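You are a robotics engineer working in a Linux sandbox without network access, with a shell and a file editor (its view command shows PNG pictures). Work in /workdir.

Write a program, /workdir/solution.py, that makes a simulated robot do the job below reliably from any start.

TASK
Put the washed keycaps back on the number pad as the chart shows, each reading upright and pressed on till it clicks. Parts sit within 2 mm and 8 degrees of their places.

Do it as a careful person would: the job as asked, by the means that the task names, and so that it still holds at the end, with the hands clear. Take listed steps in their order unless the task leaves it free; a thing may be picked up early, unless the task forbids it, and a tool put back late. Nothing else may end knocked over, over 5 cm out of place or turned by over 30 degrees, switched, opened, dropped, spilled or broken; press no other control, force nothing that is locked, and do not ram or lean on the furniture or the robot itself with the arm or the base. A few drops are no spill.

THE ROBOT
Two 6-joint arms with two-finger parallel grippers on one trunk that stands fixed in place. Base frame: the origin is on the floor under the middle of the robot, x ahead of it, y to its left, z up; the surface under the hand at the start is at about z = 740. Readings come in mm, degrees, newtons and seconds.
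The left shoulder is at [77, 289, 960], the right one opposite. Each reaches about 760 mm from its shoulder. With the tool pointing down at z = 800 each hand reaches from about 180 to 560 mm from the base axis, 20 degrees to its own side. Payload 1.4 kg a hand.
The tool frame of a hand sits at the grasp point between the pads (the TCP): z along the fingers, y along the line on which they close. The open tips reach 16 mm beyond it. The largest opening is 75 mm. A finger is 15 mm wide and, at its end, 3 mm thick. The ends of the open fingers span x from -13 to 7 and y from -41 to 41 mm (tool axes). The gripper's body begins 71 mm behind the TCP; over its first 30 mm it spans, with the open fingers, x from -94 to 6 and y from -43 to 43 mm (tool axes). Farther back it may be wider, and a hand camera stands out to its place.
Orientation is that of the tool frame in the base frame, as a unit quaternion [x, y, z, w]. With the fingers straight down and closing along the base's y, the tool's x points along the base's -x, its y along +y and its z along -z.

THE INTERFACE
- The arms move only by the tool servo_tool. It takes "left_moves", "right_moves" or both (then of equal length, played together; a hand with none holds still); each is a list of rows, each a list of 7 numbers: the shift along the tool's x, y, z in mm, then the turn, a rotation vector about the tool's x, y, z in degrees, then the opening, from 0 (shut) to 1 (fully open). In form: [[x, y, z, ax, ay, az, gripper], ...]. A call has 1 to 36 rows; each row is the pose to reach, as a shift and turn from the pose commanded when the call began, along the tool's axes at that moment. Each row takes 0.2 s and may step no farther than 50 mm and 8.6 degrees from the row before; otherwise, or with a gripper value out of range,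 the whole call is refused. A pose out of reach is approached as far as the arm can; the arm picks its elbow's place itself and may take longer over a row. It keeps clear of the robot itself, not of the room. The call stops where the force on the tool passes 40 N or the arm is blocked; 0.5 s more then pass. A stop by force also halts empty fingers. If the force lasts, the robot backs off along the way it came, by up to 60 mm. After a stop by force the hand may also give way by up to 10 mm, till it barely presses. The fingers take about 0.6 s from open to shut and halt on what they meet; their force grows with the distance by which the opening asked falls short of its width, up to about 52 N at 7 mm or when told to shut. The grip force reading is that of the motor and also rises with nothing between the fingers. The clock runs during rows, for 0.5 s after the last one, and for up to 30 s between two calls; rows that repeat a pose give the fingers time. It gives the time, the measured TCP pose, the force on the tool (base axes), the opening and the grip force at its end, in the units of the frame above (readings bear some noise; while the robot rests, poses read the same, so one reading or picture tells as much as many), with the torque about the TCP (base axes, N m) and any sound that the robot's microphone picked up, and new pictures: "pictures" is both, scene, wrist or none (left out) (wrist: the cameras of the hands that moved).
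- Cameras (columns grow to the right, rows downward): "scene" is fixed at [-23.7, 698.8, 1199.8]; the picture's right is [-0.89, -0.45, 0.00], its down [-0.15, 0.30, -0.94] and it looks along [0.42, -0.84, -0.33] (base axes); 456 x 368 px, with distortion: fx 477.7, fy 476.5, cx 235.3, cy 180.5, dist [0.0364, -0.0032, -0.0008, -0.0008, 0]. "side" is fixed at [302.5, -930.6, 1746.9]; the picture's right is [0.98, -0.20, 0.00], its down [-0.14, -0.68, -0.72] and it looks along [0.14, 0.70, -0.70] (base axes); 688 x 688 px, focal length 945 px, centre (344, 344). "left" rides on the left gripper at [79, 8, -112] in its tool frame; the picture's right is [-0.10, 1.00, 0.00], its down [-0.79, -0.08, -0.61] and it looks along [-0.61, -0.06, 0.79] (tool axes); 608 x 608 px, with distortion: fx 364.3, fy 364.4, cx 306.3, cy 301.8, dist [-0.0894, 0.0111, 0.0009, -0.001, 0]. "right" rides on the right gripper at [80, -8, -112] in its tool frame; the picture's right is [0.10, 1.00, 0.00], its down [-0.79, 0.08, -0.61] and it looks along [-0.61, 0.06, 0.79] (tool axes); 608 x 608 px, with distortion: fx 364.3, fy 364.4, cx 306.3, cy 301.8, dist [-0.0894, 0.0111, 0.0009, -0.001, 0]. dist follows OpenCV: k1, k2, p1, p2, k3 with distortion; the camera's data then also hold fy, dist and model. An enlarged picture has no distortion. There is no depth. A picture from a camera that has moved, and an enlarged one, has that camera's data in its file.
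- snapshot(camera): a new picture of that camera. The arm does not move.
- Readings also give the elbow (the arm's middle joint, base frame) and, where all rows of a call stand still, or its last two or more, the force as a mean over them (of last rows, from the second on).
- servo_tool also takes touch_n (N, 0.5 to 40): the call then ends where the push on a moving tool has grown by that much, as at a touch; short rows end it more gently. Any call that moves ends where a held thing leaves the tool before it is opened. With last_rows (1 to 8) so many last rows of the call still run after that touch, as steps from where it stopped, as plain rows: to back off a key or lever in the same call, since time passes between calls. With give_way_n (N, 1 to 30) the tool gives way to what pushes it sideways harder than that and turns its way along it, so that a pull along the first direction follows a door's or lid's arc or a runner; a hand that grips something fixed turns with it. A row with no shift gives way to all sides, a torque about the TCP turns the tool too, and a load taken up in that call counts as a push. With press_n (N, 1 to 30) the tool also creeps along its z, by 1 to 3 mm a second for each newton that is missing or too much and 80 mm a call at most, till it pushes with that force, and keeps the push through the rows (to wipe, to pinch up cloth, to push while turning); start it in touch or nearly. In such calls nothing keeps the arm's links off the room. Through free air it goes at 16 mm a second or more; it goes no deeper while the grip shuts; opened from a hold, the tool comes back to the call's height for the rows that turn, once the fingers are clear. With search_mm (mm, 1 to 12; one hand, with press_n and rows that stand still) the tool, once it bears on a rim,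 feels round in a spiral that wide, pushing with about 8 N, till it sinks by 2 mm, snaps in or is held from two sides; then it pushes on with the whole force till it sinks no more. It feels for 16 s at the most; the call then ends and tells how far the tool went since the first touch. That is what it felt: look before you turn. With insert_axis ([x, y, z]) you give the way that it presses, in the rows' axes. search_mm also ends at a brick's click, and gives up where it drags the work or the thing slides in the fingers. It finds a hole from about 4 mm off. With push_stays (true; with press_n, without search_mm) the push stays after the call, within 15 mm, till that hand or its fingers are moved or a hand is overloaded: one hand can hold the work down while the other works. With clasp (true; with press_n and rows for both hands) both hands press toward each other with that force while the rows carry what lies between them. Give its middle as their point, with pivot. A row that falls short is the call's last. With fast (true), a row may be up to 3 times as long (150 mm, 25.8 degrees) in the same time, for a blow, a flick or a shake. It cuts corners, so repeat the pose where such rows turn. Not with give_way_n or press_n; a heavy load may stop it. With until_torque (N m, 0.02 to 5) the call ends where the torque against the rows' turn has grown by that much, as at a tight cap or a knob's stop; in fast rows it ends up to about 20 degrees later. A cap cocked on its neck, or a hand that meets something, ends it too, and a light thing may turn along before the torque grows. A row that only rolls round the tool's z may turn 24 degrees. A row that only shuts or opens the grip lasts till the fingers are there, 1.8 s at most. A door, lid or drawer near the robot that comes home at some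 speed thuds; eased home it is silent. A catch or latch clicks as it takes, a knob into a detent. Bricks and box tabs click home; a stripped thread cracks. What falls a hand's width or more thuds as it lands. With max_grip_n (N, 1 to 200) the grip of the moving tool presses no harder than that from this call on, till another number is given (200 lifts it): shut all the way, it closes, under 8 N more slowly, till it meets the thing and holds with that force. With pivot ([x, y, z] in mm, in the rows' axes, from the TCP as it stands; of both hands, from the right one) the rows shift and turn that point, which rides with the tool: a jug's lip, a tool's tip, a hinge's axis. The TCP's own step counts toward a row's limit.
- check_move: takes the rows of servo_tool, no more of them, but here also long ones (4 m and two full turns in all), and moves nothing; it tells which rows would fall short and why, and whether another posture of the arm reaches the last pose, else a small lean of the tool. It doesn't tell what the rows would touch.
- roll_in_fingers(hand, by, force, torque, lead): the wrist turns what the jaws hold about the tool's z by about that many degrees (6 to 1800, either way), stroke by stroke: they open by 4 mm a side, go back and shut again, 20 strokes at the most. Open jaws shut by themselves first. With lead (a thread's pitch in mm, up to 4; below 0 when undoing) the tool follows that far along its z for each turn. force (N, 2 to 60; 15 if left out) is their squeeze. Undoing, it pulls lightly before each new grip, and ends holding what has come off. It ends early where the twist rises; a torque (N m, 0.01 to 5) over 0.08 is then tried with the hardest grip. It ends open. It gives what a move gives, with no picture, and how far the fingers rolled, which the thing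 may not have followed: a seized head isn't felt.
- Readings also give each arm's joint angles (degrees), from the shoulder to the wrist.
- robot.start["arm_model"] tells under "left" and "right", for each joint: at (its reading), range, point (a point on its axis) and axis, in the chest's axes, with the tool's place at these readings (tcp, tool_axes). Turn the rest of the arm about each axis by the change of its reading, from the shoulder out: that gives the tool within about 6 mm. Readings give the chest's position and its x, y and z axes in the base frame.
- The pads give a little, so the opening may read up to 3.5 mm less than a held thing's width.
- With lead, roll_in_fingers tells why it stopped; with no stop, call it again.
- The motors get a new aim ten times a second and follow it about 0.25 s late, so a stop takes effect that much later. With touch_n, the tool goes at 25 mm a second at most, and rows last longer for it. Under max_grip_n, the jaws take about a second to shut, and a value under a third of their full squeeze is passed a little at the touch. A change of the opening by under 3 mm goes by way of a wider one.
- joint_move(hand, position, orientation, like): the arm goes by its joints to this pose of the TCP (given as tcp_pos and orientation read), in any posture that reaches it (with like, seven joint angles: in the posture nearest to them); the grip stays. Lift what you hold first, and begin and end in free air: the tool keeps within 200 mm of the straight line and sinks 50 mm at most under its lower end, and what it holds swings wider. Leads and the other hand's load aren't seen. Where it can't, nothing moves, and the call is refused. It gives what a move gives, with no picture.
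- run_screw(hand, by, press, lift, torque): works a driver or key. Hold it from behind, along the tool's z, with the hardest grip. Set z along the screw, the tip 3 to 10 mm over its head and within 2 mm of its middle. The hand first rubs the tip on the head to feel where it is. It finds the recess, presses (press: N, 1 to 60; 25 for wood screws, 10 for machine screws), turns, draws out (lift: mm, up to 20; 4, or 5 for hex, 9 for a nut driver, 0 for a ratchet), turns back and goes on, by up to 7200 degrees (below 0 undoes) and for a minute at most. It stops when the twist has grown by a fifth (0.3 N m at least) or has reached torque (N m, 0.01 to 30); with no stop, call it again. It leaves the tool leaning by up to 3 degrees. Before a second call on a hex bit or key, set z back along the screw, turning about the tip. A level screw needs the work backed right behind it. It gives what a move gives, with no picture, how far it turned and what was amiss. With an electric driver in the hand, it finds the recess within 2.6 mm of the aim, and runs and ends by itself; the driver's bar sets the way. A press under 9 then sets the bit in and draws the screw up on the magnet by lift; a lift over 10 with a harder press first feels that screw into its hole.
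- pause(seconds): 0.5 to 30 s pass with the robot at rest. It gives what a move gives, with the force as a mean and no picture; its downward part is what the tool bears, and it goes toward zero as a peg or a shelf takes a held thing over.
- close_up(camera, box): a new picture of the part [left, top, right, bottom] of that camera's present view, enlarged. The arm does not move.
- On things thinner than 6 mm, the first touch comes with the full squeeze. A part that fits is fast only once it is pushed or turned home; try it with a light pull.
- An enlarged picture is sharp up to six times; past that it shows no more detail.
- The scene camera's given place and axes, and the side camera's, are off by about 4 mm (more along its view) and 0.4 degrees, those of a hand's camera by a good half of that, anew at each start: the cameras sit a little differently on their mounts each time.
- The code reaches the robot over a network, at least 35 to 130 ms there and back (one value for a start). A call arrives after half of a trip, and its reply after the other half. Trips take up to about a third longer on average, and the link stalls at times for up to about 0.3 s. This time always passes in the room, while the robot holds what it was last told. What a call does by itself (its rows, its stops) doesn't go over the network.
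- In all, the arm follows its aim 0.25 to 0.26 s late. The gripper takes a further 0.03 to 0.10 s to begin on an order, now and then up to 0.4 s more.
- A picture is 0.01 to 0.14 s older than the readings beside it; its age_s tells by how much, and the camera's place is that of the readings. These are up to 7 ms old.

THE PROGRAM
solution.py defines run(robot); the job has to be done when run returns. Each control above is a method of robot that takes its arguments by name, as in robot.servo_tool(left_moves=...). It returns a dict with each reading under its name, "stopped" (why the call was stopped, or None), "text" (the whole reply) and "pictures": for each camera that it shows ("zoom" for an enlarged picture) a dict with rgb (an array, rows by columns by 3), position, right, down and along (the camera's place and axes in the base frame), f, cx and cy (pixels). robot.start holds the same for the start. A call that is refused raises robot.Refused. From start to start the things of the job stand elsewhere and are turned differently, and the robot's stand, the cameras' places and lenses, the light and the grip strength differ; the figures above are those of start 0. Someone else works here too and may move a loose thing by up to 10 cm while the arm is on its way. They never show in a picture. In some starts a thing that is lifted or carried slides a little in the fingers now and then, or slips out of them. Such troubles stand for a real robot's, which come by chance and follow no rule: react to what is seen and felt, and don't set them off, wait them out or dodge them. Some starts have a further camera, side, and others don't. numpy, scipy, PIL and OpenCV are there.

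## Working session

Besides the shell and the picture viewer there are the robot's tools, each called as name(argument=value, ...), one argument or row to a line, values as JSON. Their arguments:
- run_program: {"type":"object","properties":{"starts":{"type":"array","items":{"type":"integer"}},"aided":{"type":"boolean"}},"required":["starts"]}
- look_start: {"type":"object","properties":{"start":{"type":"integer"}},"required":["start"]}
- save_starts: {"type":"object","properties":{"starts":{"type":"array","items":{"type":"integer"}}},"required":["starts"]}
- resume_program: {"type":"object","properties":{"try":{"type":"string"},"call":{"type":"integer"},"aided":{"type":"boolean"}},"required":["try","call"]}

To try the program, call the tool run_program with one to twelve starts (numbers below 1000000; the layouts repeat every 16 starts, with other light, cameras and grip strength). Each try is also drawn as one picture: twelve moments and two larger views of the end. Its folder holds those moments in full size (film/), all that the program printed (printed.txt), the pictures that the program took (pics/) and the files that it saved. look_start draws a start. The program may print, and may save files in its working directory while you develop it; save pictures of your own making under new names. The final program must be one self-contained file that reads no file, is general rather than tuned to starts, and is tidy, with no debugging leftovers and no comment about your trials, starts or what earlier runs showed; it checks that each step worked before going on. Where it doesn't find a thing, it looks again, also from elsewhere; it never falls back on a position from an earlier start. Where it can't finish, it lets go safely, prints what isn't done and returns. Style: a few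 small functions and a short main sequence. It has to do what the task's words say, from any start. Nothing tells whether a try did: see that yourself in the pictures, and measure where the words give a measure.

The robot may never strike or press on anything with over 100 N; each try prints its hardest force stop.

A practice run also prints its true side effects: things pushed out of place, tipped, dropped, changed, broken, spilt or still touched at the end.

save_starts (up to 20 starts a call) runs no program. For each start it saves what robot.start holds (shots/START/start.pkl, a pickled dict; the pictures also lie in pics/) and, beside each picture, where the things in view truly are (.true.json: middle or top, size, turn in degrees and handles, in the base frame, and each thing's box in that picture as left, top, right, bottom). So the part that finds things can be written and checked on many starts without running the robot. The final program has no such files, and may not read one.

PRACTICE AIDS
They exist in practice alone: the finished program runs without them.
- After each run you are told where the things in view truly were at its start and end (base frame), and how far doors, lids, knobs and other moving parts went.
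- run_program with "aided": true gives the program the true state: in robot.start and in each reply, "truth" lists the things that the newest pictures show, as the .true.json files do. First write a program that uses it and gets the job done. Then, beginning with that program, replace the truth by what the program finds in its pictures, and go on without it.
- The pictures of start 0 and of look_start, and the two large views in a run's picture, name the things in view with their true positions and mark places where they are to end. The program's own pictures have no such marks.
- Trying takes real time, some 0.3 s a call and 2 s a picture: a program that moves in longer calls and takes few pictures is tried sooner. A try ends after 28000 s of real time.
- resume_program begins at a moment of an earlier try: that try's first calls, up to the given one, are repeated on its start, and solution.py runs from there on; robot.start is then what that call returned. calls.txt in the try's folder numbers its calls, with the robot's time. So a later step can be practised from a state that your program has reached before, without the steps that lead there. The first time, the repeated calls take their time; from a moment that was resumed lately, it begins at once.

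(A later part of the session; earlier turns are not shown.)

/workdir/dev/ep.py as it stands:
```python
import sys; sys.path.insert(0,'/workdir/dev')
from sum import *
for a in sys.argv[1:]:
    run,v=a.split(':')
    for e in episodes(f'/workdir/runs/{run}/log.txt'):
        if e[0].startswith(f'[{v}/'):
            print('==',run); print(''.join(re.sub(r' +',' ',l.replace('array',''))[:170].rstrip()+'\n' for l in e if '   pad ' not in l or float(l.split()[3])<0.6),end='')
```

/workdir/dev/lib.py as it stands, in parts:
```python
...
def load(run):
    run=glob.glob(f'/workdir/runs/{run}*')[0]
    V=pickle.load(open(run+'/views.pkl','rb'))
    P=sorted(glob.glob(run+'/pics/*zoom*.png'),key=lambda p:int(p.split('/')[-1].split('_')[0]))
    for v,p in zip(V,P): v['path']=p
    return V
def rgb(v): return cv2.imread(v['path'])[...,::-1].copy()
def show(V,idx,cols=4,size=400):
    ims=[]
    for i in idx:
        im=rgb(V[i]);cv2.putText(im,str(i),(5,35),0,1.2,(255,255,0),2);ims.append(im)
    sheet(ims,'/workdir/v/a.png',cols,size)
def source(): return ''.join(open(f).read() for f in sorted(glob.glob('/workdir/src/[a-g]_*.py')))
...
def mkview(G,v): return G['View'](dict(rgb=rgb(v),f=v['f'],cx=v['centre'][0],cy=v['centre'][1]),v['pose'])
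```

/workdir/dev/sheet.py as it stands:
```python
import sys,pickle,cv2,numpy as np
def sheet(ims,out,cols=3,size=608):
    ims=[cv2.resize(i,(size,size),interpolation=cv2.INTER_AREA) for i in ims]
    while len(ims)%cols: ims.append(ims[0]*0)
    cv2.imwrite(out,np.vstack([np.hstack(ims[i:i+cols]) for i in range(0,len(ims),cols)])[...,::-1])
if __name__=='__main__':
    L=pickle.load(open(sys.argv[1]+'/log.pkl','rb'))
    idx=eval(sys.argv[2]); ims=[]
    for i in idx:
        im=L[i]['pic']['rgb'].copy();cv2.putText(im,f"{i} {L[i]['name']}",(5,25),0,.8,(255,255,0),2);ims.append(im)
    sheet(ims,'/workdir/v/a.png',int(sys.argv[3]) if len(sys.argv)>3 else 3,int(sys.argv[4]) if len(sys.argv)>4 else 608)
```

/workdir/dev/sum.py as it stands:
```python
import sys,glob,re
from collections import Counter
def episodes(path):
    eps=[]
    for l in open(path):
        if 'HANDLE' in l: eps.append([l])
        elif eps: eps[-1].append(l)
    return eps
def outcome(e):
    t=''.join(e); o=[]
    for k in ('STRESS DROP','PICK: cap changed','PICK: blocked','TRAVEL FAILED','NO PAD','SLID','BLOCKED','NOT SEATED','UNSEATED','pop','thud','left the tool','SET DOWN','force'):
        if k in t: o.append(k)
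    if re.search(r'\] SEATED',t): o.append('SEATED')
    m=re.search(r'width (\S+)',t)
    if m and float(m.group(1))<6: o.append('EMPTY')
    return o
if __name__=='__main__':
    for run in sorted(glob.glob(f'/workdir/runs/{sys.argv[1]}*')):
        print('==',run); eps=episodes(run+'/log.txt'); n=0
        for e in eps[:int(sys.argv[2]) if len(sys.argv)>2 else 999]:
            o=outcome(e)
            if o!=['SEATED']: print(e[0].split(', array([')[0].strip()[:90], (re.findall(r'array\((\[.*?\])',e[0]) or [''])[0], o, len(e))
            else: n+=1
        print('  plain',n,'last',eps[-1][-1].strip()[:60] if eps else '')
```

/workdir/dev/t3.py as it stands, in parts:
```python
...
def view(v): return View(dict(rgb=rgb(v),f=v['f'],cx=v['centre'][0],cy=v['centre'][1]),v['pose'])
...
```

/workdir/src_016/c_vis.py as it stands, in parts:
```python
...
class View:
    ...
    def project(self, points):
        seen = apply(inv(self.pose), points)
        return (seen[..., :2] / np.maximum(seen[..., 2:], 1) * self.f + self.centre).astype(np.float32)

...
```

run_program(
  starts=[57,63,46,49,50,51,52,56,59,60,37,38],
)

```text
start 57: the program ran to its end; ended at 850 s after 611 calls; force stops 0; side effects: none; picture: runs/016_start57/film.png
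truly, at the start (base frame, mm): seven keycap middle [287.0, -167.0, 753.0], turned -104.0 degrees; eight keycap middle [447.0, 191.0, 753.0], turned -41.0 degrees; nine keycap middle [340.0, -257.0, 753.0], turned 136.0 degrees; minus keycap middle [605.0, 163.0, 753.0], turned -140.0 degrees; four keycap middle [596.0, -112.0, 753.0], turned 86.0 degrees; five keycap middle [578.0, -306.0, 753.0], turned 100.0 degrees; six keycap middle [378.0, 81.0, 753.0], turned -62.0 degrees; plus keycap middle [611.0, -233.0, 753.0], turned 135.0 degrees; one keycap middle [325.0, -41.0, 753.0], turned -124.0 degrees; two keycap middle [454.0, -194.0, 753.0], turned 22.0 degrees; three keycap middle [392.0, -105.0, 753.0], turned -76.0 degrees; enter keycap middle [617.0, 91.0, 753.0], turned 89.0 degrees; zero keycap middle [406.0, -149.0, 753.0], turned -105.0 degrees; percent keycap middle [283.0, -207.0, 753.0], turned -25.0 degrees; point keycap middle [484.0, 161.0, 753.0], turned 75.0 degrees; green work board middle [454.0, -50.0, 746.0], turned -90.0 degrees
truly, at the end (base frame, mm): seven keycap middle [504.0, -21.0, 772.0], turned -91.0 degrees; eight keycap middle [504.0, -40.0, 772.0], turned -88.0 degrees; nine keycap middle [504.0, -59.0, 772.0], turned -91.0 degrees; minus keycap middle [504.0, -78.0, 772.0], turned -90.0 degrees; four keycap middle [485.0, -21.0, 772.0], turned -90.0 degrees; five keycap middle [485.0, -40.0, 772.0], turned -90.0 degrees; six keycap middle [485.0, -59.0, 772.0], turned -90.0 degrees; plus keycap middle [485.0, -78.0, 772.0], turned -90.0 degrees; one keycap middle [466.0, -21.0, 772.0], turned -90.0 degrees; two keycap middle [466.0, -40.0, 772.0], turned -89.0 degrees; three keycap middle [466.0, -59.0, 772.0], turned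 -89.0 degrees; enter keycap middle [456.0, -78.0, 772.0], turned -90.0 degrees; zero keycap middle [447.0, -21.0, 772.0], turned -90.0 degrees; percent keycap middle [447.0, -40.0, 772.0], turned -90.0 degrees; point keycap middle [447.0, -59.0, 772.0], turned -88.0 degrees
All keycaps are pressed on.

start 63: the program ran to its end; ended at 1373 s after 911 calls; force stops 0; side effects: none; picture: runs/016_start63/film.png
truly, at the start (base frame, mm): seven keycap middle [616.0, 124.0, 753.0], turned 88.0 degrees; eight keycap middle [455.0, -160.0, 753.0], turned -10.0 degrees; nine keycap middle [470.0, 204.0, 753.0], turned -179.0 degrees; minus keycap middle [439.0, 153.0, 753.0], turned -22.0 degrees; four keycap middle [356.0, -272.0, 753.0], turned 170.0 degrees; five keycap middle [496.0, -154.0, 753.0], turned 159.0 degrees; six keycap middle [436.0, 62.0, 753.0], turned 27.0 degrees; plus keycap middle [383.0, 18.0, 753.0], turned -160.0 degrees; one keycap middle [638.0, -11.0, 751.0], turned 69.0 degrees; two keycap middle [555.0, 152.0, 753.0], turned -88.0 degrees; three keycap middle [382.0, -230.0, 753.0], turned 23.0 degrees; enter keycap middle [571.0, 207.0, 753.0], turned -8.0 degrees; zero keycap middle [554.0, -173.0, 753.0], turned -131.0 degrees; percent keycap middle [349.0, 129.0, 753.0], turned 84.0 degrees; point keycap middle [395.0, -82.0, 753.0], turned 45.0 degrees; green work board middle [454.0, -50.0, 746.0], turned -90.0 degrees
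truly, at the end (base frame, mm): seven keycap middle [504.0, -21.0, 772.0], turned -90.0 degrees; eight keycap middle [504.0, -40.0, 772.0], turned -88.0 degrees; nine keycap middle [504.0, -59.0, 772.0], turned -90.0 degrees; minus keycap middle [504.0, -78.0, 772.0], turned -90.0 degrees; four keycap middle [485.0, -21.0, 772.0], turned -90.0 degrees; five keycap middle [485.0, -40.0, 772.0], turned -90.0 degrees; six keycap middle [485.0, -59.0, 772.0], turned -90.0 degrees; plus keycap middle [485.0, -78.0, 772.0], turned -91.0 degrees; one keycap middle [466.0, -21.0, 772.0], turned -90.0 degrees; two keycap middle [466.0, -40.0, 772.0], turned -90.0 degrees; three keycap middle [466.0, -59.0, 772.0], turned -89.0 degrees; enter keycap middle [457.0, -78.0, 772.0], turned -90.0 degrees; zero keycap middle [447.0, -21.0, 772.0], turned -88.0 degrees; percent keycap middle [447.0, -40.0, 772.0], turned -90.0 degrees; point keycap middle [447.0, -59.0, 772.0], turned -87.0 degrees
All keycaps are pressed on.

start 46: the program ran to its end; ended at 928 s after 629 calls; force stops 0; side effects: none; picture: runs/016_start46/film.png
truly, at the start (base frame, mm): seven keycap middle [276.0, 18.0, 753.0], turned -103.0 degrees; eight keycap middle [243.0, -60.0, 753.0], turned -97.0 degrees; nine keycap middle [597.0, -9.0, 748.0], turned -163.0 degrees; minus keycap middle [594.0, 66.0, 749.0], turned 61.0 degrees; four keycap middle [230.0, -200.0, 753.0], turned -10.0 degrees; five keycap middle [492.0, 31.0, 753.0], turned -138.0 degrees; six keycap middle [545.0, -22.0, 753.0], turned 157.0 degrees; plus keycap middle [551.0, -162.0, 753.0], turned 160.0 degrees; one keycap middle [430.0, -261.0, 753.0], turned -171.0 degrees; two keycap middle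 [317.0, 131.0, 753.0], turned -165.0 degrees; three keycap middle [509.0, -19.0, 753.0], turned 7.0 degrees; enter keycap middle [585.0, 159.0, 753.0], turned 50.0 degrees; zero keycap middle [579.0, -229.0, 753.0], turned 129.0 degrees; percent keycap middle [288.0, -247.0, 753.0], turned 80.0 degrees; point keycap middle [384.0, 52.0, 753.0], turned 6.0 degrees; number pad middle [429.0, -50.0, 759.0], turned -90.0 degrees
truly, at the end (base frame, mm): seven keycap middle [454.0, -21.0, 772.0], turned -90.0 degrees; eight keycap middle [454.0, -40.0, 772.0], turned -91.0 degrees; nine keycap middle [454.0, -59.0, 772.0], turned -87.0 degrees; minus keycap middle [454.0, -78.0, 772.0], turned -90.0 degrees; four keycap middle [435.0, -21.0, 772.0], turned -90.0 degrees; five keycap middle [435.0, -40.0, 772.0], turned -89.0 degrees; six keycap middle [435.0, -59.0, 772.0], turned -90.0 degrees; plus keycap middle [435.0, -78.0, 772.0], turned -92.0 degrees; one keycap middle [416.0, -21.0, 772.0], turned -90.0 degrees; two keycap middle [416.0, -40.0, 772.0], turned -89.0 degrees; three keycap middle [416.0, -59.0, 772.0], turned -86.0 degrees; enter keycap middle [406.0, -78.0, 772.0], turned -90.0 degrees; zero keycap middle [397.0, -21.0, 772.0], turned -90.0 degrees; percent keycap middle [397.0, -40.0, 772.0], turned -90.0 degrees; point keycap middle [397.0, -59.0, 772.0], turned -90.0 degrees; green work board middle [404.0, -50.0, 746.0], turned -90.0 degrees
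All keycaps are pressed on.

start 49: the program ran to its end; ended at 1114 s after 759 calls; force stops 0; side effects: none; picture: runs/016_start49/film.png
truly, at the start (base frame, mm): seven keycap middle [334.0, 149.0, 753.0], turned -90.0 degrees; eight keycap middle [316.0, 274.0, 753.0], turned 159.0 degrees; nine keycap middle [499.0, 293.0, 753.0], turned 52.0 degrees; minus keycap middle [480.0, 329.0, 753.0], turned 2.0 degrees; four keycap middle [577.0, 54.0, 753.0], turned 86.0 degrees; five keycap middle [335.0, -106.0, 753.0], turned 122.0 degrees; six keycap middle [574.0, -151.0, 753.0], turned 55.0 degrees; plus keycap middle [510.0, 217.0, 753.0], turned -103.0 degrees; one keycap middle [585.0, 153.0, 753.0], turned 164.0 degrees; two keycap middle [611.0, 89.0, 753.0], turned 30.0 degrees; three keycap middle [415.0, -88.0, 753.0], turned 7.0 degrees; enter keycap middle [327.0, 106.0, 753.0], turned -101.0 degrees; zero keycap middle [529.0, -124.0, 753.0], turned -10.0 degrees; percent keycap middle [395.0, 32.0, 753.0], turned -29.0 degrees; point keycap middle [324.0, 45.0, 753.0], turned -65.0 degrees; green work board middle [454.0, 100.0, 746.0], turned -90.0 degrees
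truly, at the end (base frame, mm): seven keycap middle [504.0, 129.0, 772.0], turned -90.0 degrees; eight keycap middle [504.0, 110.0, 772.0], turned -88.0 degrees; nine keycap middle [504.0, 91.0, 772.0], turned -91.0 degrees; minus keycap middle [504.0, 72.0, 772.0], turned -90.0 degrees; four keycap middle [485.0, 129.0, 772.0], turned -90.0 degrees; five keycap middle [485.0, 110.0, 772.0], turned -88.0 degrees; six keycap middle [485.0, 91.0, 772.0], turned -88.0 degrees; plus keycap middle [485.0, 72.0, 772.0], turned -90.0 degrees; one keycap middle [466.0, 129.0, 772.0], turned -88.0 degrees; two keycap middle [466.0, 110.0, 772.0], turned -91.0 degrees; three keycap middle [466.0, 91.0, 772.0], turned -89.0 degrees; enter keycap middle [456.0, 72.0, 772.0], turned -90.0 degrees; zero keycap middle [447.0, 129.0, 772.0], turned -89.0 degrees; percent keycap middle [447.0, 110.0, 772.0], turned -88.0 degrees; point keycap middle [447.0, 91.0, 772.0], turned -90.0 degrees; green work board middle [454.0, 100.0, 746.0], turned -90.0 degrees
All keycaps are pressed on.

start 50: the program ran to its end; ended at 758 s after 558 calls; force stops 0; side effects: none; picture: runs/016_start50/film.png
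truly, at the start (base frame, mm): seven keycap middle [307.0, -134.0, 753.0], turned 145.0 degrees; eight keycap middle [264.0, -58.0, 753.0], turned -155.0 degrees; nine keycap middle [394.0, -79.0, 753.0], turned -168.0 degrees; minus keycap middle [258.0, 38.0, 753.0], turned 99.0 degrees; four keycap middle [461.0, 141.0, 753.0], turned -105.0 degrees; five keycap middle [296.0, 133.0, 753.0], turned 161.0 degrees; six keycap middle [547.0, 147.0, 753.0], turned 42.0 degrees; plus keycap middle [236.0, 86.0, 753.0], turned 151.0 degrees; one keycap middle [551.0, 92.0, 753.0], turned -132.0 degrees; two keycap middle [458.0, 306.0, 753.0], turned 96.0 degrees; three keycap middle [340.0, 27.0, 753.0], turned -113.0 degrees; enter keycap middle [308.0, -47.0, 753.0], turned -159.0 degrees; zero keycap middle [356.0, 255.0, 753.0], turned 147.0 degrees; percent keycap middle [569.0, -16.0, 753.0], turned 140.0 degrees; point keycap middle [499.0, 141.0, 753.0], turned 35.0 degrees; green work board middle [404.0, 50.0, 746.0], turned -90.0 degrees
truly, at the end (base frame, mm): seven keycap middle [454.0, 79.0, 772.0], turned -90.0 degrees; eight keycap middle [454.0, 60.0, 772.0], turned -90.0 degrees; nine keycap middle [454.0, 41.0, 772.0], turned -90.0 degrees; minus keycap middle [454.0, 22.0, 772.0], turned -90.0 degrees; four keycap middle [434.0, 79.0, 772.0], turned -88.0 degrees; five keycap middle [435.0, 60.0, 772.0], turned -89.0 degrees; six keycap middle [435.0, 41.0, 772.0], turned -90.0 degrees; plus keycap middle [435.0, 22.0, 772.0], turned -89.0 degrees; one keycap middle [415.0, 79.0, 772.0], turned -90.0 degrees; two keycap middle [416.0, 60.0, 772.0], turned -87.0 degrees; three keycap middle [416.0, 41.0, 772.0], turned -90.0 degrees; enter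 keycap middle [406.0, 22.0, 772.0], turned -90.0 degrees; zero keycap middle [396.0, 79.0, 772.0], turned -90.0 degrees; percent keycap middle [396.0, 60.0, 772.0], turned -90.0 degrees; point keycap middle [397.0, 41.0, 772.0], turned -88.0 degrees
All keycaps are pressed on.

start 51: the program ran to its end; ended at 1235 s after 795 calls; force stops 0; side effects: none; picture: runs/016_start51/film.png
truly, at the start (base frame, mm): seven keycap middle [343.0, -215.0, 753.0], turned -166.0 degrees; eight keycap middle [251.0, 76.0, 753.0], turned -30.0 degrees; nine keycap middle [292.0, 136.0, 753.0], turned -70.0 degrees; minus keycap middle [609.0, 66.0, 745.0], turned 179.0 degrees; four keycap middle [511.0, -73.0, 753.0], turned 168.0 degrees; five keycap middle [299.0, 172.0, 753.0], turned -17.0 degrees; six keycap middle [260.0, -43.0, 753.0], turned 33.0 degrees; plus keycap middle [345.0, -26.0, 753.0], turned -172.0 degrees; one keycap middle [273.0, -180.0, 753.0], turned 58.0 degrees; two keycap middle [442.0, 70.0, 753.0], turned -3.0 degrees; three keycap middle [549.0, -120.0, 753.0], turned -47.0 degrees; enter keycap middle [346.0, 162.0, 753.0], turned -65.0 degrees; zero keycap middle [412.0, -198.0, 753.0], turned 0.0 degrees; percent keycap middle [426.0, -156.0, 753.0], turned -85.0 degrees; point keycap middle [601.0, -82.0, 745.0], turned -57.0 degrees; number pad middle [429.0, 0.0, 759.0], turned -90.0 degrees
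truly, at the end (base frame, mm): seven keycap middle [453.0, 29.0, 772.0], turned -90.0 degrees; eight keycap middle [454.0, 10.0, 772.0], turned -89.0 degrees; nine keycap middle [454.0, -9.0, 772.0], turned -90.0 degrees; minus keycap middle [454.0, -28.0, 772.0], turned -90.0 degrees; four keycap middle [434.0, 29.0, 772.0], turned -91.0 degrees; five keycap middle [434.0, 10.0, 772.0], turned -90.0 degrees; six keycap middle [435.0, -9.0, 772.0], turned -89.0 degrees; plus keycap middle [435.0, -28.0, 772.0], turned -89.0 degrees; one keycap middle [415.0, 29.0, 772.0], turned -90.0 degrees; two keycap middle [415.0, 10.0, 772.0], turned -88.0 degrees; three keycap middle [415.0, -9.0, 772.0], turned -90.0 degrees; enter keycap middle [406.0, -28.0, 772.0], turned -91.0 degrees; zero keycap middle [396.0, 29.0, 772.0], turned -91.0 degrees; percent keycap middle [396.0, 10.0, 772.0], turned -89.0 degrees; point keycap middle [396.0, -9.0, 772.0], turned -93.0 degrees
All keycaps are pressed on.

start 52: the program ran to its end; ended at 2217 s after 1402 calls; force stops 0; side effects: none; picture: runs/016_start52/film.png
truly, at the start (base frame, mm): seven keycap middle [594.0, -10.0, 753.0], turned 121.0 degrees; eight keycap middle [526.0, 208.0, 753.0], turned -25.0 degrees; nine keycap middle [340.0, -64.0, 753.0], turned -170.0 degrees; minus keycap middle [580.0, 152.0, 753.0], turned -153.0 degrees; four keycap middle [337.0, -237.0, 753.0], turned -43.0 degrees; five keycap middle [475.0, -272.0, 753.0], turned 127.0 degrees; six keycap middle [482.0, 112.0, 753.0], turned 1.0 degrees; plus keycap middle [385.0, -128.0, 753.0], turned 82.0 degrees; one keycap middle [389.0, -252.0, 753.0], turned 6.0 degrees; two keycap middle [337.0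, 142.0, 753.0], turned 131.0 degrees; three keycap middle [430.0, -153.0, 753.0], turned -35.0 degrees; enter keycap middle [659.0, 65.0, 745.0], turned -180.0 degrees; zero keycap middle [390.0, 55.0, 753.0], turned 134.0 degrees; percent keycap middle [531.0, 146.0, 753.0], turned 5.0 degrees; point keycap middle [612.0, -265.0, 753.0], turned -70.0 degrees; number pad middle [479.0, -50.0, 759.0], turned -90.0 degrees
truly, at the end (base frame, mm): seven keycap middle [504.0, -21.0, 772.0], turned -90.0 degrees; eight keycap middle [504.0, -40.0, 772.0], turned -87.0 degrees; nine keycap middle [504.0, -59.0, 772.0], turned -90.0 degrees; minus keycap middle [504.0, -78.0, 772.0], turned -89.0 degrees; four keycap middle [485.0, -21.0, 772.0], turned -90.0 degrees; five keycap middle [486.0, -46.0, 773.0], turned -82.0 degrees; six keycap middle [487.0, -61.0, 777.0], turned -92.0 degrees; plus keycap middle [485.0, -78.0, 772.0], turned -90.0 degrees; one keycap middle [466.0, -21.0, 772.0], turned -90.0 degrees; two keycap middle [466.0, -40.0, 772.0], turned -89.0 degrees; three keycap middle [466.0, -59.0, 772.0], turned -91.0 degrees; enter keycap middle [457.0, -78.0, 772.0], turned -91.0 degrees; zero keycap middle [447.0, -21.0, 772.0], turned -91.0 degrees; percent keycap middle [447.0, -40.0, 772.0], turned -93.0 degrees; point keycap middle [447.0, -59.0, 772.0], turned -90.0 degrees; number pad middle [480.0, -49.0, 759.0], turned -90.0 degrees
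BUDGET

start 56: the program ran to its end; ended at 1321 s after 844 calls; force stops 0; side effects: none; picture: runs/016_start56/film.png
truly, at the start (base frame, mm): seven keycap middle [596.0, 129.0, 753.0], turned 135.0 degrees; eight keycap middle [571.0, 208.0, 753.0], turned 117.0 degrees; nine keycap middle [354.0, 40.0, 753.0], turned -92.0 degrees; minus keycap middle [550.0, 52.0, 753.0], turned 168.0 degrees; four keycap middle [262.0, -68.0, 753.0], turned -104.0 degrees; five keycap middle [523.0, 131.0, 753.0], turned 124.0 degrees; six keycap middle [447.0, 192.0, 753.0], turned 48.0 degrees; plus keycap middle [427.0, 123.0, 753.0], turned 79.0 degrees; one keycap middle [390.0, 12.0, 753.0], turned 56.0 degrees; two keycap middle [604.0, -160.0, 750.0], turned -114.0 degrees; three keycap middle [383.0, 69.0, 753.0], turned 27.0 degrees; enter keycap middle [490.0, 169.0, 753.0], turned -133.0 degrees; zero keycap middle [414.0, -50.0, 753.0], turned 65.0 degrees; percent keycap middle [498.0, -174.0, 753.0], turned 153.0 degrees; point keycap middle [510.0, -248.0, 752.0], turned -179.0 degrees; number pad middle [515.0, -21.0, 759.0], turned -135.0 degrees
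truly, at the end (base frame, mm): seven keycap middle [554.0, -18.0, 772.0], turned -135.0 degrees; eight keycap middle [540.0, -31.0, 772.0], turned -135.0 degrees; nine keycap middle [527.0, -44.0, 772.0], turned -135.0 degrees; minus keycap middle [513.0, -58.0, 772.0], turned -135.0 degrees; four keycap middle [540.0, -4.0, 772.0], turned -137.0 degrees; five keycap middle [527.0, -18.0, 772.0], turned -135.0 degrees; six keycap middle [513.0, -31.0, 772.0], turned -138.0 degrees; plus keycap middle [500.0, -44.0, 772.0], turned -138.0 degrees; one keycap middle [527.0, 9.0, 772.0], turned -137.0 degrees; two keycap middle [513.0, -4.0, 772.0], turned -136.0 degrees; three keycap middle [500.0, -18.0, 772.0], turned -135.0 degrees; enter keycap middle [480.0, -24.0, 772.0], turned -135.0 degrees; zero keycap middle [513.0, 23.0, 772.0], turned -135.0 degrees; percent keycap middle [500.0, 9.0, 772.0], turned -138.0 degrees; point keycap middle [486.0, -4.0, 772.0], turned -134.0 degrees
All keycaps are pressed on.

start 59: the program ran to its end; ended at 998 s after 689 calls; force stops 0; side effects: none; picture: runs/016_start59/film.png
truly, at the start (base frame, mm): seven keycap middle [545.0, -131.0, 745.0], turned 12.0 degrees; eight keycap middle [239.0, -1.0, 753.0], turned -156.0 degrees; nine keycap middle [282.0, 142.0, 753.0], turned 175.0 degrees; minus keycap middle [455.0, -216.0, 753.0], turned -69.0 degrees; four keycap middle [415.0, -346.0, 753.0], turned 74.0 degrees; five keycap middle [333.0, -360.0, 753.0], turned -19.0 degrees; six keycap middle [361.0, -176.0, 753.0], turned -151.0 degrees; plus keycap middle [397.0, 3.0, 753.0], turned -20.0 degrees; one keycap middle [298.0, -97.0, 753.0], turned 11.0 degrees; two keycap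 middle [431.0, 129.0, 753.0], turned -28.0 degrees; three keycap middle [458.0, -133.0, 753.0], turned 132.0 degrees; enter keycap middle [242.0, -148.0, 753.0], turned 12.0 degrees; zero keycap middle [262.0, -75.0, 753.0], turned -22.0 degrees; percent keycap middle [306.0, -62.0, 753.0], turned 100.0 degrees; point keycap middle [537.0, 69.0, 751.0], turned -33.0 degrees; number pad middle [379.0, -100.0, 759.0], turned -90.0 degrees
truly, at the end (base frame, mm): seven keycap middle [404.0, -71.0, 772.0], turned -90.0 degrees; eight keycap middle [404.0, -90.0, 772.0], turned -88.0 degrees; nine keycap middle [404.0, -109.0, 772.0], turned -87.0 degrees; minus keycap middle [404.0, -128.0, 772.0], turned -89.0 degrees; four keycap middle [385.0, -71.0, 772.0], turned -90.0 degrees; five keycap middle [385.0, -90.0, 772.0], turned -88.0 degrees; six keycap middle [385.0, -109.0, 772.0], turned -92.0 degrees; plus keycap middle [385.0, -128.0, 772.0], turned -89.0 degrees; one keycap middle [366.0, -71.0, 772.0], turned -91.0 degrees; two keycap middle [366.0, -90.0, 772.0], turned -90.0 degrees; three keycap middle [366.0, -110.0, 772.0], turned -91.0 degrees; enter keycap middle [356.0, -129.0, 772.0], turned -88.0 degrees; zero keycap middle [347.0, -72.0, 772.0], turned -90.0 degrees; percent keycap middle [347.0, -91.0, 772.0], turned -89.0 degrees; point keycap middle [347.0, -110.0, 772.0], turned -90.0 degrees; green work board middle [354.0, -100.0, 746.0], turned -90.0 degrees
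All keycaps are pressed on.

start 60: the program ran to its end; ended at 1173 s after 816 calls; force stops 0; side effects: none; picture: runs/016_start60/film.png
truly, at the start (base frame, mm): seven keycap middle [364.0, 81.0, 753.0], turned 27.0 degrees; eight keycap middle [624.0, -28.0, 753.0], turned -20.0 degrees; nine keycap middle [409.0, 212.0, 753.0], turned -112.0 degrees; minus keycap middle [646.0, 89.0, 745.0], turned -80.0 degrees; four keycap middle [313.0, 151.0, 753.0], turned 59.0 degrees; five keycap middle [520.0, -204.0, 753.0], turned -158.0 degrees; six keycap middle [570.0, -19.0, 753.0], turned 5.0 degrees; plus keycap middle [637.0, 140.0, 751.0], turned -115.0 degrees; one keycap middle [408.0, -149.0, 753.0], turned -57.0 degrees; two keycap middle [404.0, 92.0, 753.0], turned -72.0 degrees; three keycap middle [342.0, -55.0, 753.0], turned 103.0 degrees; enter keycap middle [590.0, 49.0, 753.0], turned 166.0 degrees; zero keycap middle [412.0, 131.0, 753.0], turned -127.0 degrees; percent keycap middle [412.0, -103.0, 753.0], turned 66.0 degrees; point keycap middle [304.0, -22.0, 753.0], turned -165.0 degrees; green work board middle [454.0, 50.0, 746.0], turned -90.0 degrees
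truly, at the end (base frame, mm): seven keycap middle [504.0, 78.0, 772.0], turned -90.0 degrees; eight keycap middle [504.0, 59.0, 772.0], turned -90.0 degrees; nine keycap middle [504.0, 40.0, 772.0], turned -87.0 degrees; minus keycap middle [504.0, 21.0, 772.0], turned -91.0 degrees; four keycap middle [485.0, 78.0, 772.0], turned -90.0 degrees; five keycap middle [485.0, 59.0, 772.0], turned -92.0 degrees; six keycap middle [485.0, 40.0, 772.0], turned -90.0 degrees; plus keycap middle [485.0, 21.0, 772.0], turned -89.0 degrees; one keycap middle [466.0, 79.0, 772.0], turned -90.0 degrees; two keycap middle [466.0, 59.0, 772.0], turned -89.0 degrees; three keycap middle [466.0, 40.0, 772.0], turned -88.0 degrees; enter keycap middle [456.0, 21.0, 772.0], turned -91.0 degrees; zero keycap middle [447.0, 79.0, 772.0], turned -89.0 degrees; percent keycap middle [447.0, 60.0, 772.0], turned -91.0 degrees; point keycap middle [447.0, 41.0, 772.0], turned -91.0 degrees
All keycaps are pressed on.

start 37: the program ran to its end; ended at 2669 s after 1402 calls; force stops 0; side effects: none; picture: runs/016_start37/film.png
truly, at the start (base frame, mm): seven keycap middle [525.0, 223.0, 753.0], turned -178.0 degrees; eight keycap middle [232.0, 119.0, 753.0], turned 18.0 degrees; nine keycap middle [505.0, 32.0, 753.0], turned 174.0 degrees; minus keycap middle [311.0, 207.0, 753.0], turned 93.0 degrees; four keycap middle [539.0, -92.0, 750.0], turned 99.0 degrees; five keycap middle [180.0, 114.0, 753.0], turned -62.0 degrees; six keycap middle [244.0, -226.0, 753.0], turned -118.0 degrees; plus keycap middle [392.0, -97.0, 753.0], turned 89.0 degrees; one keycap middle [252.0, -89.0, 753.0], turned 33.0 degrees; two keycap middle [498.0, 161.0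, 753.0], turned 145.0 degrees; three keycap middle [555.0, -173.0, 745.0], turned 93.0 degrees; enter keycap middle [250.0, -28.0, 753.0], turned -95.0 degrees; zero keycap middle [469.0, 25.0, 753.0], turned -161.0 degrees; percent keycap middle [501.0, -219.0, 753.0], turned 19.0 degrees; point keycap middle [491.0, -121.0, 753.0], turned 108.0 degrees; number pad middle [379.0, 0.0, 759.0], turned -90.0 degrees
truly, at the end (base frame, mm): seven keycap middle [404.0, 29.0, 772.0], turned -90.0 degrees; eight keycap middle [404.0, 10.0, 772.0], turned -90.0 degrees; nine keycap middle [404.0, -9.0, 772.0], turned -91.0 degrees; minus keycap middle [404.0, -28.0, 772.0], turned -89.0 degrees; four keycap middle [610.0, -67.0, 745.0], turned 81.0 degrees; five keycap middle [385.0, 10.0, 772.0], turned -89.0 degrees; six keycap middle [385.0, -9.0, 772.0], turned -90.0 degrees; plus keycap middle [385.0, -28.0, 772.0], turned -89.0 degrees; one keycap middle [366.0, 29.0, 772.0], turned -90.0 degrees; two keycap middle [366.0, 10.0, 772.0], turned -87.0 degrees; three keycap middle [366.0, -9.0, 772.0], turned -90.0 degrees; enter keycap middle [356.0, -28.0, 772.0], turned -89.0 degrees; zero keycap middle [347.0, 29.0, 772.0], turned -90.0 degrees; percent keycap middle [347.0, 10.0, 772.0], turned -90.0 degrees; point keycap middle [347.0, -9.0, 772.0], turned -90.0 degrees; number pad middle [379.0, 0.0, 759.0], turned -90.0 degrees
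BUDGET

start 38: the program ran to its end; ended at 876 s after 645 calls; force stops 0; side effects: none; picture: runs/016_start38/film.png
truly, at the start (base frame, mm): seven keycap middle [311.0, 134.0, 753.0], turned -79.0 degrees; eight keycap middle [298.0, -43.0, 753.0], turned 118.0 degrees; nine keycap middle [454.0, 14.0, 753.0], turned 130.0 degrees; minus keycap middle [529.0, -162.0, 753.0], turned -108.0 degrees; four keycap middle [344.0, -223.0, 753.0], turned 152.0 degrees; five keycap middle [207.0, 35.0, 753.0], turned 147.0 degrees; six keycap middle [376.0, -103.0, 753.0], turned -107.0 degrees; plus keycap middle [292.0, 205.0, 753.0], turned 178.0 degrees; one keycap middle [458.0, -191.0, 753.0], turned -61.0 degrees; two keycap middle [517.0, -110.0, 753.0], turned 31.0 degrees; three keycap middle [558.0, 176.0, 745.0], turned -46.0 degrees; enter keycap middle [255.0, 45.0, 753.0], turned -179.0 degrees; zero keycap middle [493.0, 98.0, 753.0], turned -113.0 degrees; percent keycap middle [501.0, -216.0, 753.0], turned -171.0 degrees; point keycap middle [356.0, 206.0, 753.0], turned -5.0 degrees; number pad middle [379.0, 0.0, 759.0], turned -90.0 degrees
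truly, at the end (base frame, mm): seven keycap middle [404.0, 29.0, 772.0], turned -90.0 degrees; eight keycap middle [404.0, 10.0, 772.0], turned -87.0 degrees; nine keycap middle [404.0, -9.0, 772.0], turned -87.0 degrees; minus keycap middle [404.0, -28.0, 772.0], turned -88.0 degrees; four keycap middle [385.0, 29.0, 772.0], turned -92.0 degrees; five keycap middle [385.0, 10.0, 772.0], turned -89.0 degrees; six keycap middle [385.0, -9.0, 772.0], turned -92.0 degrees; plus keycap middle [385.0, -28.0, 772.0], turned -89.0 degrees; one keycap middle [366.0, 29.0, 772.0], turned -91.0 degrees; two keycap middle [366.0, 10.0, 772.0], turned -88.0 degrees; three keycap middle [366.0, -9.0, 772.0], turned -88.0 degrees; enter keycap middle [356.0, -28.0, 772.0], turned -91.0 degrees; zero keycap middle [347.0, 29.0, 772.0], turned -90.0 degrees; percent keycap middle [347.0, 10.0, 772.0], turned -90.0 degrees; point keycap middle [347.0, -9.0, 772.0], turned -90.0 degrees
All keycaps are pressed on.
```

```bash
cd /workdir && python dev/sum.py 016 | grep -v "\['SET DOWN'\] 1[0-9]$" | cut -c1-170
```

```text
== /workdir/runs/016_start37
[49/86] HANDLE 4 [ 541.06 -100.24  749.57] 41 shift ('right' [28., 20.,  0.] ['PICK: cap changed'] 69
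[128/285] HANDLE 8 [237.63 115.48 753.28] 0 direct ('right' [28., 15.,  0.] ['STRESS DROP'] 19
[214/507] HANDLE 6 [ 240.58 -232.65  752.76] 1 direct ('right' [28., 15.,  0.] ['TRAVEL FAILED', 'left the tool'] 17
[222/525] HANDLE 6 [ 355.38 -116.32  752.65] 0 direct ('right' [28., 15.,  0.] ['STRESS DROP'] 24
[237/558] HANDLE None [372.67 -32.58 772.4 ] 103 shift ('left' [35., 50., 41.] ['EMPTY'] 13
[274/653] HANDLE 1 [253.8  -92.97 754.  ] 0 direct ('right' [28., 10.,  0.] ['STRESS DROP'] 15
[340/819] HANDLE % [ 500.22 -226.99  753.25] 0 direct ('right' [28., 10.,  0.] ['SLID', 'SET DOWN'] 19
  plain 14 last [569/1402] find [319.41 -16.48 754.  ] (None, array([332.95,
== /workdir/runs/016_start38
[33/56] HANDLE 7 [317.85 133.33 754.31] 0 direct ('left' [28., 15.,  0.] ['STRESS DROP'] 16
[220/551] HANDLE = [261.31  44.84 753.73] 0 direct ('left' [28., 10.,  0.] ['STRESS DROP'] 18
  plain 15 last [257/644] SEATED =
== /workdir/runs/016_start46
[52/107] HANDLE = [578.27 155.82 750.89] 23 shift ('left' [28., 30.,  0.] ['TRAVEL FAILED', 'left the tool', 'SET DOWN'] 20
[69/151] HANDLE 7 [269.07  18.68 754.43] 0 direct ('right' [28., 10.,  0.] ['STRESS DROP', 'SEATED'] 21
  plain 14 last [249/628] SEATED =
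== /workdir/runs/016_start49
[57/122] HANDLE 9 [494.26 293.76 753.37] 0 direct ('left' [28., 10.,  0.] ['STRESS DROP'] 19
[158/388] HANDLE + [506.07 218.13 752.97] 0 direct ('left' [28., 10.,  0.] ['STRESS DROP'] 15
[172/424] HANDLE + [328.99 -22.77 752.64] 0 direct ('left' [28., 10.,  0.] ['STRESS DROP'] 17
  plain 15 last [298/758] SEATED =
== /workdir/runs/016_start50
[188/462] HANDLE % [371.53 166.46 752.94] 0 direct ('left' [28., 15.,  0.] ['STRESS DROP', 'SEATED'] 23
  plain 14 last [224/557] SEATED =
== /workdir/runs/016_start51
[94/215] HANDLE 4 [517.55 -53.73 754.24] 0 direct ('right' [28., 25.,  0.] ['STRESS DROP'] 16
[121/282] HANDLE None [288.41 -77.84 749.33] 177 shift ('left' [28., 35.,  0.] ['PICK: cap changed'] 6
[134/314] HANDLE 5 [294.6  183.01 753.79] 0 direct ('left' [28., 10.,  0.] ['STRESS DROP'] 16
[160/381] HANDLE 6 [265.48 -33.33 754.07] 0 direct ('right' [28., 10.,  0.] ['left the tool', 'EMPTY'] 13
[166/395] HANDLE 6 [264.93 -34.62 754.03] 0 direct ('right' [28., 10.,  0.] ['STRESS DROP'] 16
[282/710] HANDLE None [424.56 168.73 754.68] 99 shift ('left' [ 28., -30.,   7.] ['PICK: blocked'] 15
  plain 15 last [315/794] SEATED 4
== /workdir/runs/016_start52
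[85/195] HANDLE - [390.32 186.74 750.67] 1 direct ('right' [28., 30.,  0.] ['STRESS DROP'] 18
[131/315] HANDLE 5 [ 473.72 -278.22  753.28] 0 direct ('right' [28., 15.,  0.] ['STRESS DROP'] 16
[139/335] HANDLE 5 [488.11 -53.73 772.51] 44 shift None  [] 5
[143/343] HANDLE 5 [487.01 -51.73 772.35] 44 shift None  [] 5
[147/351] HANDLE 5 [487.06 -51.7  772.41] 44 shift None  [] 5
[151/359] HANDLE 6 [488.42 104.96 753.62] 0 direct ('left' [28., 30.,  0.] ['STRESS DROP'] 17
[160/383] HANDLE 6 [485.39 -72.81 772.32] 45 shift None  [] 4
[163/389] HANDLE 6 [485.71 -72.92 772.11] 45 shift None  [] 6
[168/398] HANDLE 6 [484.99 -72.1  772.08] 45 shift None  [] 4
[292/717] HANDLE 5 [488.08 -53.79 773.03] 44 shift None  [] 127
[418/981] HANDLE 6 [484.94 -71.68 772.09] 45 shift None  [] 14
[431/1006] HANDLE 6 [488.25 -67.4  776.81] 32 shift ('right' [28., 15., 20.] ['left the tool', 'EMPTY'] 17
[440/1026] HANDLE 6 [489.31 -66.87 776.82] 34 shift ('right' [29., 25., 30.] ['left the tool', 'EMPTY'] 77
[511/1181] HANDLE 6 [489.27 -67.52 776.35] 31 shift ('right' [29., 15., 29.] ['PICK: blocked'] 15
[519/1199] HANDLE 6 [487.68 -66.15 777.04] 28 shift ('right' [29., 20., 21.] ['PICK: cap changed'] 13
[527/1215] HANDLE 6 [488.66 -67.03 776.74] 31 shift ('right' [28., 20., 27.] ['EMPTY'] 12
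[534/1231] HANDLE 6 [488.47 -66.8  776.65] 31 shift ('right' [28., 20., 30.] ['left the tool', 'EMPTY'] 18
[544/1254] HANDLE 6 [488.85 -64.49 776.21] 47 shift ('right' [29., 20., 34.] ['PICK: cap changed'] 11
[551/1268] HANDLE 6 [488.78 -65.74 776.66] 32 shift ('right' [29., 20., 31.] ['pop', 'left the tool', 'SEATED', 'EMPTY'] 76
  plain 13 last [615/1402] find [420.1    5.22 754.  ] (None, array([417.73,
== /workdir/runs/016_start56
[79/181] HANDLE 8 [318.67 -11.82 753.98] 0 direct ('right' [28., 25.,  0.] ['PICK: cap changed'] 5
[121/291] HANDLE 4 [263.87 -75.67 752.71] 0 direct ('right' [28., 25.,  0.] ['STRESS DROP', 'SEATED'] 20
[177/443] HANDLE + [332.24  -6.24 753.75] 0 direct ('right' [28., 10.,  0.] ['STRESS DROP'] 16
[230/583] HANDLE 2 [ 367.99 -160.32  752.8 ] 0 direct ('right' [28., 25.,  0.] ['STRESS DROP'] 17
[278/707] HANDLE 0 [262.   -81.72 753.85] 1 direct ('left' [28., 30.,  0.] ['NOT SEATED', 'SEATED'] 37
  plain 13 last [327/843] SEATED =
== /workdir/runs/016_start57
[114/272] HANDLE 6 [365.01  85.38 754.14] 0 direct ('right' [28., 10.,  0.] ['STRESS DROP'] 20
[193/473] HANDLE 0 [ 396.37 -145.66  753.11] 0 direct ('right' [28., 10.,  0.] ['STRESS DROP', 'SEATED'] 21
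  plain 14 last [244/610] SEATED =
== /workdir/runs/016_start59
[64/139] HANDLE 8 [245.79   4.35 754.51] 0 direct ('left' [28., 25.,  0.] ['STRESS DROP'] 15
[101/238] HANDLE - [ 466.33 -205.3   753.05] 0 direct ('right' [28., 10.,  0.] ['STRESS DROP'] 20
[221/553] HANDLE % [313.88 -54.77 753.94] 0 direct ('left' [28., 10.,  0.] ['STRESS DROP'] 17
  plain 15 last [274/688] SEATED =
== /workdir/runs/016_start60
[63/132] HANDLE 8 [331.4   72.75 753.7 ] 0 direct ('left' [28., 15.,  0.] ['STRESS DROP'] 14
[87/196] HANDLE 9 [404.28 208.13 752.53] 0 direct ('left' [28., 15.,  0.] ['STRESS DROP'] 14
[94/214] HANDLE None [489.55  27.09 773.77] 131 shift ('left' [32., 50., 27.] ['PICK: cap changed'] 13
[190/460] HANDLE + [331.65 210.81 751.82] 0 direct ('left' [28., 15.,  0.] ['STRESS DROP', 'SEATED'] 22
[248/611] HANDLE 0 [406.44 126.21 753.35] 0 direct ('left' [28., 10.,  0.] ['SLID', 'SET DOWN'] 17
[282/697] HANDLE . [295.35 -23.89 754.11] 0 direct ('left' [28., 10.,  0.] ['SLID', 'SET DOWN'] 17
[290/717] HANDLE . [328.28  71.93 754.03] 0 direct ('left' [28., 15.,  0.] ['SLID', 'SET DOWN'] 23
  plain 14 last [328/815] SEATED =
== /workdir/runs/016_start63
[37/67] HANDLE None [635.58 -16.69 752.54] 42 shift ('left' [28., 50.,  0.] ['PICK: cap changed'] 5
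[55/116] HANDLE 8 [ 450.12 -162.2   753.43] 0 direct ('right' [28., 20.,  0.] ['STRESS DROP'] 15
[97/224] HANDLE - [437.38 150.56 753.88] 0 direct ('right' [28., 30.,  0.] ['STRESS DROP'] 15
[138/328] HANDLE 5 [ 491.17 -156.63  753.36] 0 direct ('right' [28., 15.,  0.] ['STRESS DROP'] 15
[225/561] HANDLE 0 [ 548.79 -176.2   753.6 ] 0 direct ('right' [28., 10.,  0.] ['SLID', 'SET DOWN'] 21
[235/585] HANDLE 0 [332.08 -52.6  753.74] 0 direct ('right' [28., 10.,  0.] ['TRAVEL FAILED', 'left the tool'] 33
[311/772] HANDLE = [569.92 204.65 751.39] 0 direct ('left' [47., 30.,  0.] ['NOT SEATED'] 28
[325/804] HANDLE None [ 456.67 -114.65  755.16] 158 shift ('right' [ 47., -10.,   1.] ['PICK: blocked'] 15
[333/821] HANDLE None [ 456.73 -114.73  755.12] 158 shift ('right' [ 47., -10.,   2.] ['PICK: blocked'] 15
  plain 15 last [369/910] SEATED =
```

```bash
cd /workdir && python dev/ep.py 016_start37:49 | cut -c1-170 | head -50; grep -n "find \[6[0-9][0-9]" runs/016_start37/log.txt | cut -c1-150; python dev/ep.py 016_start63:311 016_start63:325 016_start56:278 | cut -c1-190
```

```text
== 016_start37
[49/86] HANDLE 4 [ 541.06 -100.24 749.57] 41 shift ('right', ([28., 20., 0.]), ([23., 58., 53., 49., -5., 14.]))
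[50/88] cap None 0.41 [ 3.16 -4.12 -4.81] [-1.74 -7.13 3.56]
[50/88] PICK: cap changed
[51/90] SEARCH [536.09 -98.06 751. ] 370
[52/92] SEARCH [ 475.12 -157.06 751. ] 331
[53/94] SEARCH [536.09 -98.06 751. ] 370
[54/96] SEARCH [ 475.12 -157.06 751. ] 330
[55/99] SEARCH [598.06 20.94 751. ] 321
[56/102] SEARCH [536.09 -98.06 751. ] 373
[57/104] SEARCH [ 475.12 -157.06 751. ] 332
[58/107] SEARCH [568.06 21.43 751. ] 324
[59/110] SEARCH [386.12 -95.59 751. ] 286
[60/112] SEARCH [ 384.63 -185.58 751. ] 263
[61/115] SEARCH [388.58 54.39 751. ] 233
[62/118] SEARCH [ 353.16 -275.07 751. ] 205
[63/120] SEARCH [ 561.65 -368.51 751. ] 195
[64/123] SEARCH [600.53 170.92 751. ] 187
[65/126] SEARCH [ 265.14 -153.61 751. ] 165
[66/127] find [148.19 -49.02 753. ] (None, ([167.57, -53.39, 742.4 ]), 159) 0.29
[67/130] SEARCH [360.07 144.87 751. ] 132
[68/133] SEARCH [ 471.17 -397.03 751. ] 127
[69/135] SEARCH [ 263.17 -273.59 751. ] 108
[70/138] SEARCH [541.52 231.9 751. ] 91
[71/140] SEARCH [239.1 86.86 751. ] 80
[72/141] find [147.91 49.76 753. ] (None, ([168.45, 46.68, 749.02]), 107) 0.27
[73/142] find [148.39 63.64 753. ] (None, ([167.99, 58.31, 745.53]), 108) 0.25
[74/144] SEARCH [301.06 205.85 751. ] 50
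[75/147] SEARCH [ 173.68 -242.11 751. ] 41
[76/150] SEARCH [180.09 147.83 751. ] 31
[77/152] SEARCH [513.5 352.38 751. ] 22
[78/155] SEARCH [ 171.21 -392.09 751. ] 20
[79/158] SEARCH [182.07 267.82 751. ] 2
[80/160] SEARCH [273.53 356.33 751. ] 0
[81/163] find [438.6 -66.45 754. ] (None, ([419.34, -58.54, 760.35]), 85) 0.41
[82/165] find [439. -42.45 754. ] (None, ([420.08, -25.67, 770.61]), 60) 0.48
[83/167] find [439.39 -18.45 754. ] (None, ([421.54, -5.03, 768.99]), 121) 0.58
[84/169] find [414.6 -66.05 754. ] (None, ([396.04, -47.14, 763.46]), 95) 0.53
[85/171] find [415. -42.06 767. ] (None, ([394.96, -48.41, 772.9 ]), 85) 0.64
[86/174] find [439.79 5.54 754. ] (None, ([425.28, 5.33, 765.44]), 97) 0.56
[87/177] find [415.39 -18.06 767. ] (None, ([414.13, -5.98, 777.69]), 61) 0.62
[88/179] find [390.61 -65.66 754. ] (None, ([376.62, -46.78, 764.43]), 95) 0.47
[89/181] find [391. -41.66 773. ] (None, ([377.55, -49.26, 774.48]), 98) 0.61
[90/184] find [440.18 29.54 754. ] (None, ([425.11, 29.69, 765.36]), 94) 0.57
[91/186] find [415.79 5.94 767. ] (None, ([424.87, -3.39, 765.68]), 99) 0.63
[92/189] find [391.4 -17.66 777. ] (None, ([403.1 , -12.34, 781. ]), 35) 0.42
[93/191] find [366.61 -65.26 754. ] (None, ([354.04, -46.5 , 764.72]), 94) 0.66
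[94/194] find [416.18 29.93 767. ] (None, ([424.75, 19.64, 763.29]), 83) 0.66
[95/196] find [440.58 53.54 754. ] (None, ([427.58, 47.14, 765.63]), 106) 0.38
[96/199] find [367.01 -41.27 773. ] (None, ([361.62, -49.31, 776.04]), 85) 0.52
853:[518/1272] find [607.9  -81.68 753.  ] (None, array([603.97, -83.2 , 757.02]), 148) 0.51
== 016_start63
[311/772] HANDLE = [569.92 204.65 751.39] 0 direct ('left', ([47., 30., 0.]), ([-11., 49., 74., 27., 1., -2.]))
[312/775] cap = 1.27 [-1.61 0.44 -0.61] [ 0.35 -0.14 0.17]
[312/775] err [ 2.49 -2.04 26.02]
[313/777] cap = 1.25 [-0.05 1.15 0.07] [-0.02 0.09 0.02]
[313/777] err [-0.01 -1.1 8.25]
[314/779] cap = 1.23 [-0.37 -0.45 0.17] [-0.07 0.17 -0.25]
[314/779] err [-0.26 0.57 0.09]
[314/781] width 34.6
[315/782] cap = 1.13 [-2.88 1.11 1.76] [0.51 2.34 0.34]
[315/782] held [7.89 0.77 2.52]
[316/784] miss [-2.25 2.63 16.48] [0.11 0.66 0.66] -0.7 [-0. -0.3 -2.65]
[317/786] miss [-0.64 0.93 9.6 ] [ 0.22 -0. -0.1 ] 0.6 [-0. -0.3 -2.65]
[318/788] miss [ 0.07 -0.22 4.61] [-0.19 -0.04 -0.15] 0.0 [-0. -0.3 -2.65]
[319/790] miss [ 0.58 -0.04 1.56] [-0.19 -0.19 -0.11] 2.9 [-0. -0.3 -2.65]
[320/794] cap None 0.18 [1.38 2.15 2.02] [-3.21 0.14 -0.82]
[321/796] cap None 0.51 [-2.96 1.25 4.75] [-2.64 -0.36 0.31]
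[322/798] cap None 0.52 [-0.52 2.59 3.66] [-0.33 -2.93 -0.1 ]
[322/798] NOT SEATED =
[323/801] SEARCH [450.54 -82.99 751. ] 337
[324/802] find [ 457.34 -120.55 753. ] (None, ([ 457.09, -114.55, 755.58]), 158) 1.25
[325/804] find [ 457.34 -120.55 753. ] (None, ([ 456.67, -114.65, 755.16]), 158) 1.11
== 016_start63
[325/804] HANDLE None [ 456.67 -114.65 755.16] 158 shift ('right', ([ 47., -10., 1.]), ([ 33., 59., 53., 74., -8., -56.]))
[326/806] cap None 0.8 [-2.43 1.47 0.48] [ 0.57 0.61 -0.28]
[326/806] err [ 1.5 -1.53 21.16]
[327/808] cap None 0.81 [-0.03 -0.07 0.26] [ 0.29 -0.52 0.04]
[327/808] err [ 0.26 -0.44 8.03]
[328/810] cap None 0.81 [ 0.59 -0.71 -1.29] [-0.22 0.03 0.17]
[328/810] err [ 0.38 -0.51 6.28]
[329/812] cap None 0.81 [ 0.48 -0.58 -0.48] [ 0.2 -0.06 0.18]
[329/812] err [ 0.69 -0.97 6. ]
[330/814] cap None 0.8 [ 0.1 -0.21 -0.61] [ 0.14 -0.22 0.06]
[330/814] err [ 0.68 -1.12 5.95]
[330/815] PICK: blocked
[331/818] SEARCH [ 450.14 -112.99 751. ] 340
[332/819] find [ 457.03 -119.96 753. ] (None, ([ 457.19, -113.34, 754.43]), 160) 0.98
[333/821] find [ 457.03 -119.96 753. ] (None, ([ 456.73, -114.73, 755.12]), 158) 1.13
== 016_start56
[278/707] HANDLE 0 [262. -81.72 753.85] 1 direct ('left', ([28., 30., 0.]), ([-62., 34., 101., 15., 1., -2.]))
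[279/710] cap 0 1.26 [ 2.96 -2.85 0.11] [-0.02 0.47 0.07]
[279/710] err [-5. 2.91 24.41]
[280/712] cap 0 1.21 [-0.43 -0.19 0.25] [ 0. 0.02 -0.02]
[280/712] err [-0.52 1.37 7.02]
[281/714] cap 0 1.2 [-0.1 -0.3 -0.11] [ 0.05 -0.07 -0.07]
[281/714] err [0.47 0.11 1.89]
[282/716] cap 0 1.16 [-0.54 -0.32 0.07] [0.02 0.03 0.01]
[282/716] err [ 0.86 -0.06 0.23]
[282/718] width 15.5
[283/719] cap 0 1.18 [ 0.07 -0.05 0.11] [ 0.12 -0.09 -0.45]
[283/719] held [ 6.8 -0.01 5.51]
[284/721] miss [ 0.27 0.56 18.24] [ 0.35 -0.02 0.08] -0.7 [ 0. 0. -2.65]
[285/723] miss [ 0.55 -0.75 10.16] [-0.13 -0.19 -0.18] 0.1 [ 0. 0. -2.65]
[286/725] miss [-1.23 -0.47 2.97] [-0.29 0.2 0.06] 1.2 [ 0. 0. -2.65]
[287/727] miss [-0.19 -0.76 1.76] [-0.21 -0.03 -0.07] -0.2 [ 0. 0. -2.65]
[288/729] miss [-0.19 -0.41 -1.3 ] [-0.06 -0.03 -0.05] -0.1 [ 0. 0. -2.65]
[289/733] cap 0 1.23 [-0.29 0.33 0.31] [-0.12 -0.35 -0.22]
[289/736] press 10 [-2.71 3.17 -3.61] 12.1
[289/737] press 15 [-2.94 3.01 -4.45] 16.6
[289/738] press 20 [-4.02 3.3 -5.91] 22.2
[289/739] NOT SEATED 0
[290/741] SEARCH [525.69 1.77 751. ] 337
[291/742] find [548.01 139.84 753. ] (None, ([536.36, 150.8 , 752.21]), 114) 0.55
[292/744] SEARCH [440.89 4.74 751. ] 297
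[293/747] find [520.53 16.1 773. ] ('0', ([519.44, 7.06, 772.75]), 0) 1.43
[294/750] cap 0 1.24 [-0.58 0.35 -0.83] [-0.16 -0.39 -0.32]
[294/753] reply: ['heard: snap'] snap
[294/753] press 10 [ 0.3 -0.66 -2.52] 11.6
[294/754] SEATED 0
```

```bash
cd /workdir/dev && cat > w4.py <<'EOF'
from lib import *
G={'log':log}; exec(source(),G)
V=load('016_start37')
ims=[]
for i in (50,51,52,55,63,517,518,64):
    v=V[i]; view=mkview(G,v); im=rgb(v)
    p=view.project(np.array([610.,-78,745])); cv2.circle(im,tuple(np.int32(p).tolist()),25,(255,0,0),1); cv2.putText(im,str(i),(5,35),0,1.2,(255,255,0),2)
    ims.append(im)
sheet(ims,'/workdir/v/a.png',4,480)
EOF
python w4.py
```

```text
(no output)
```

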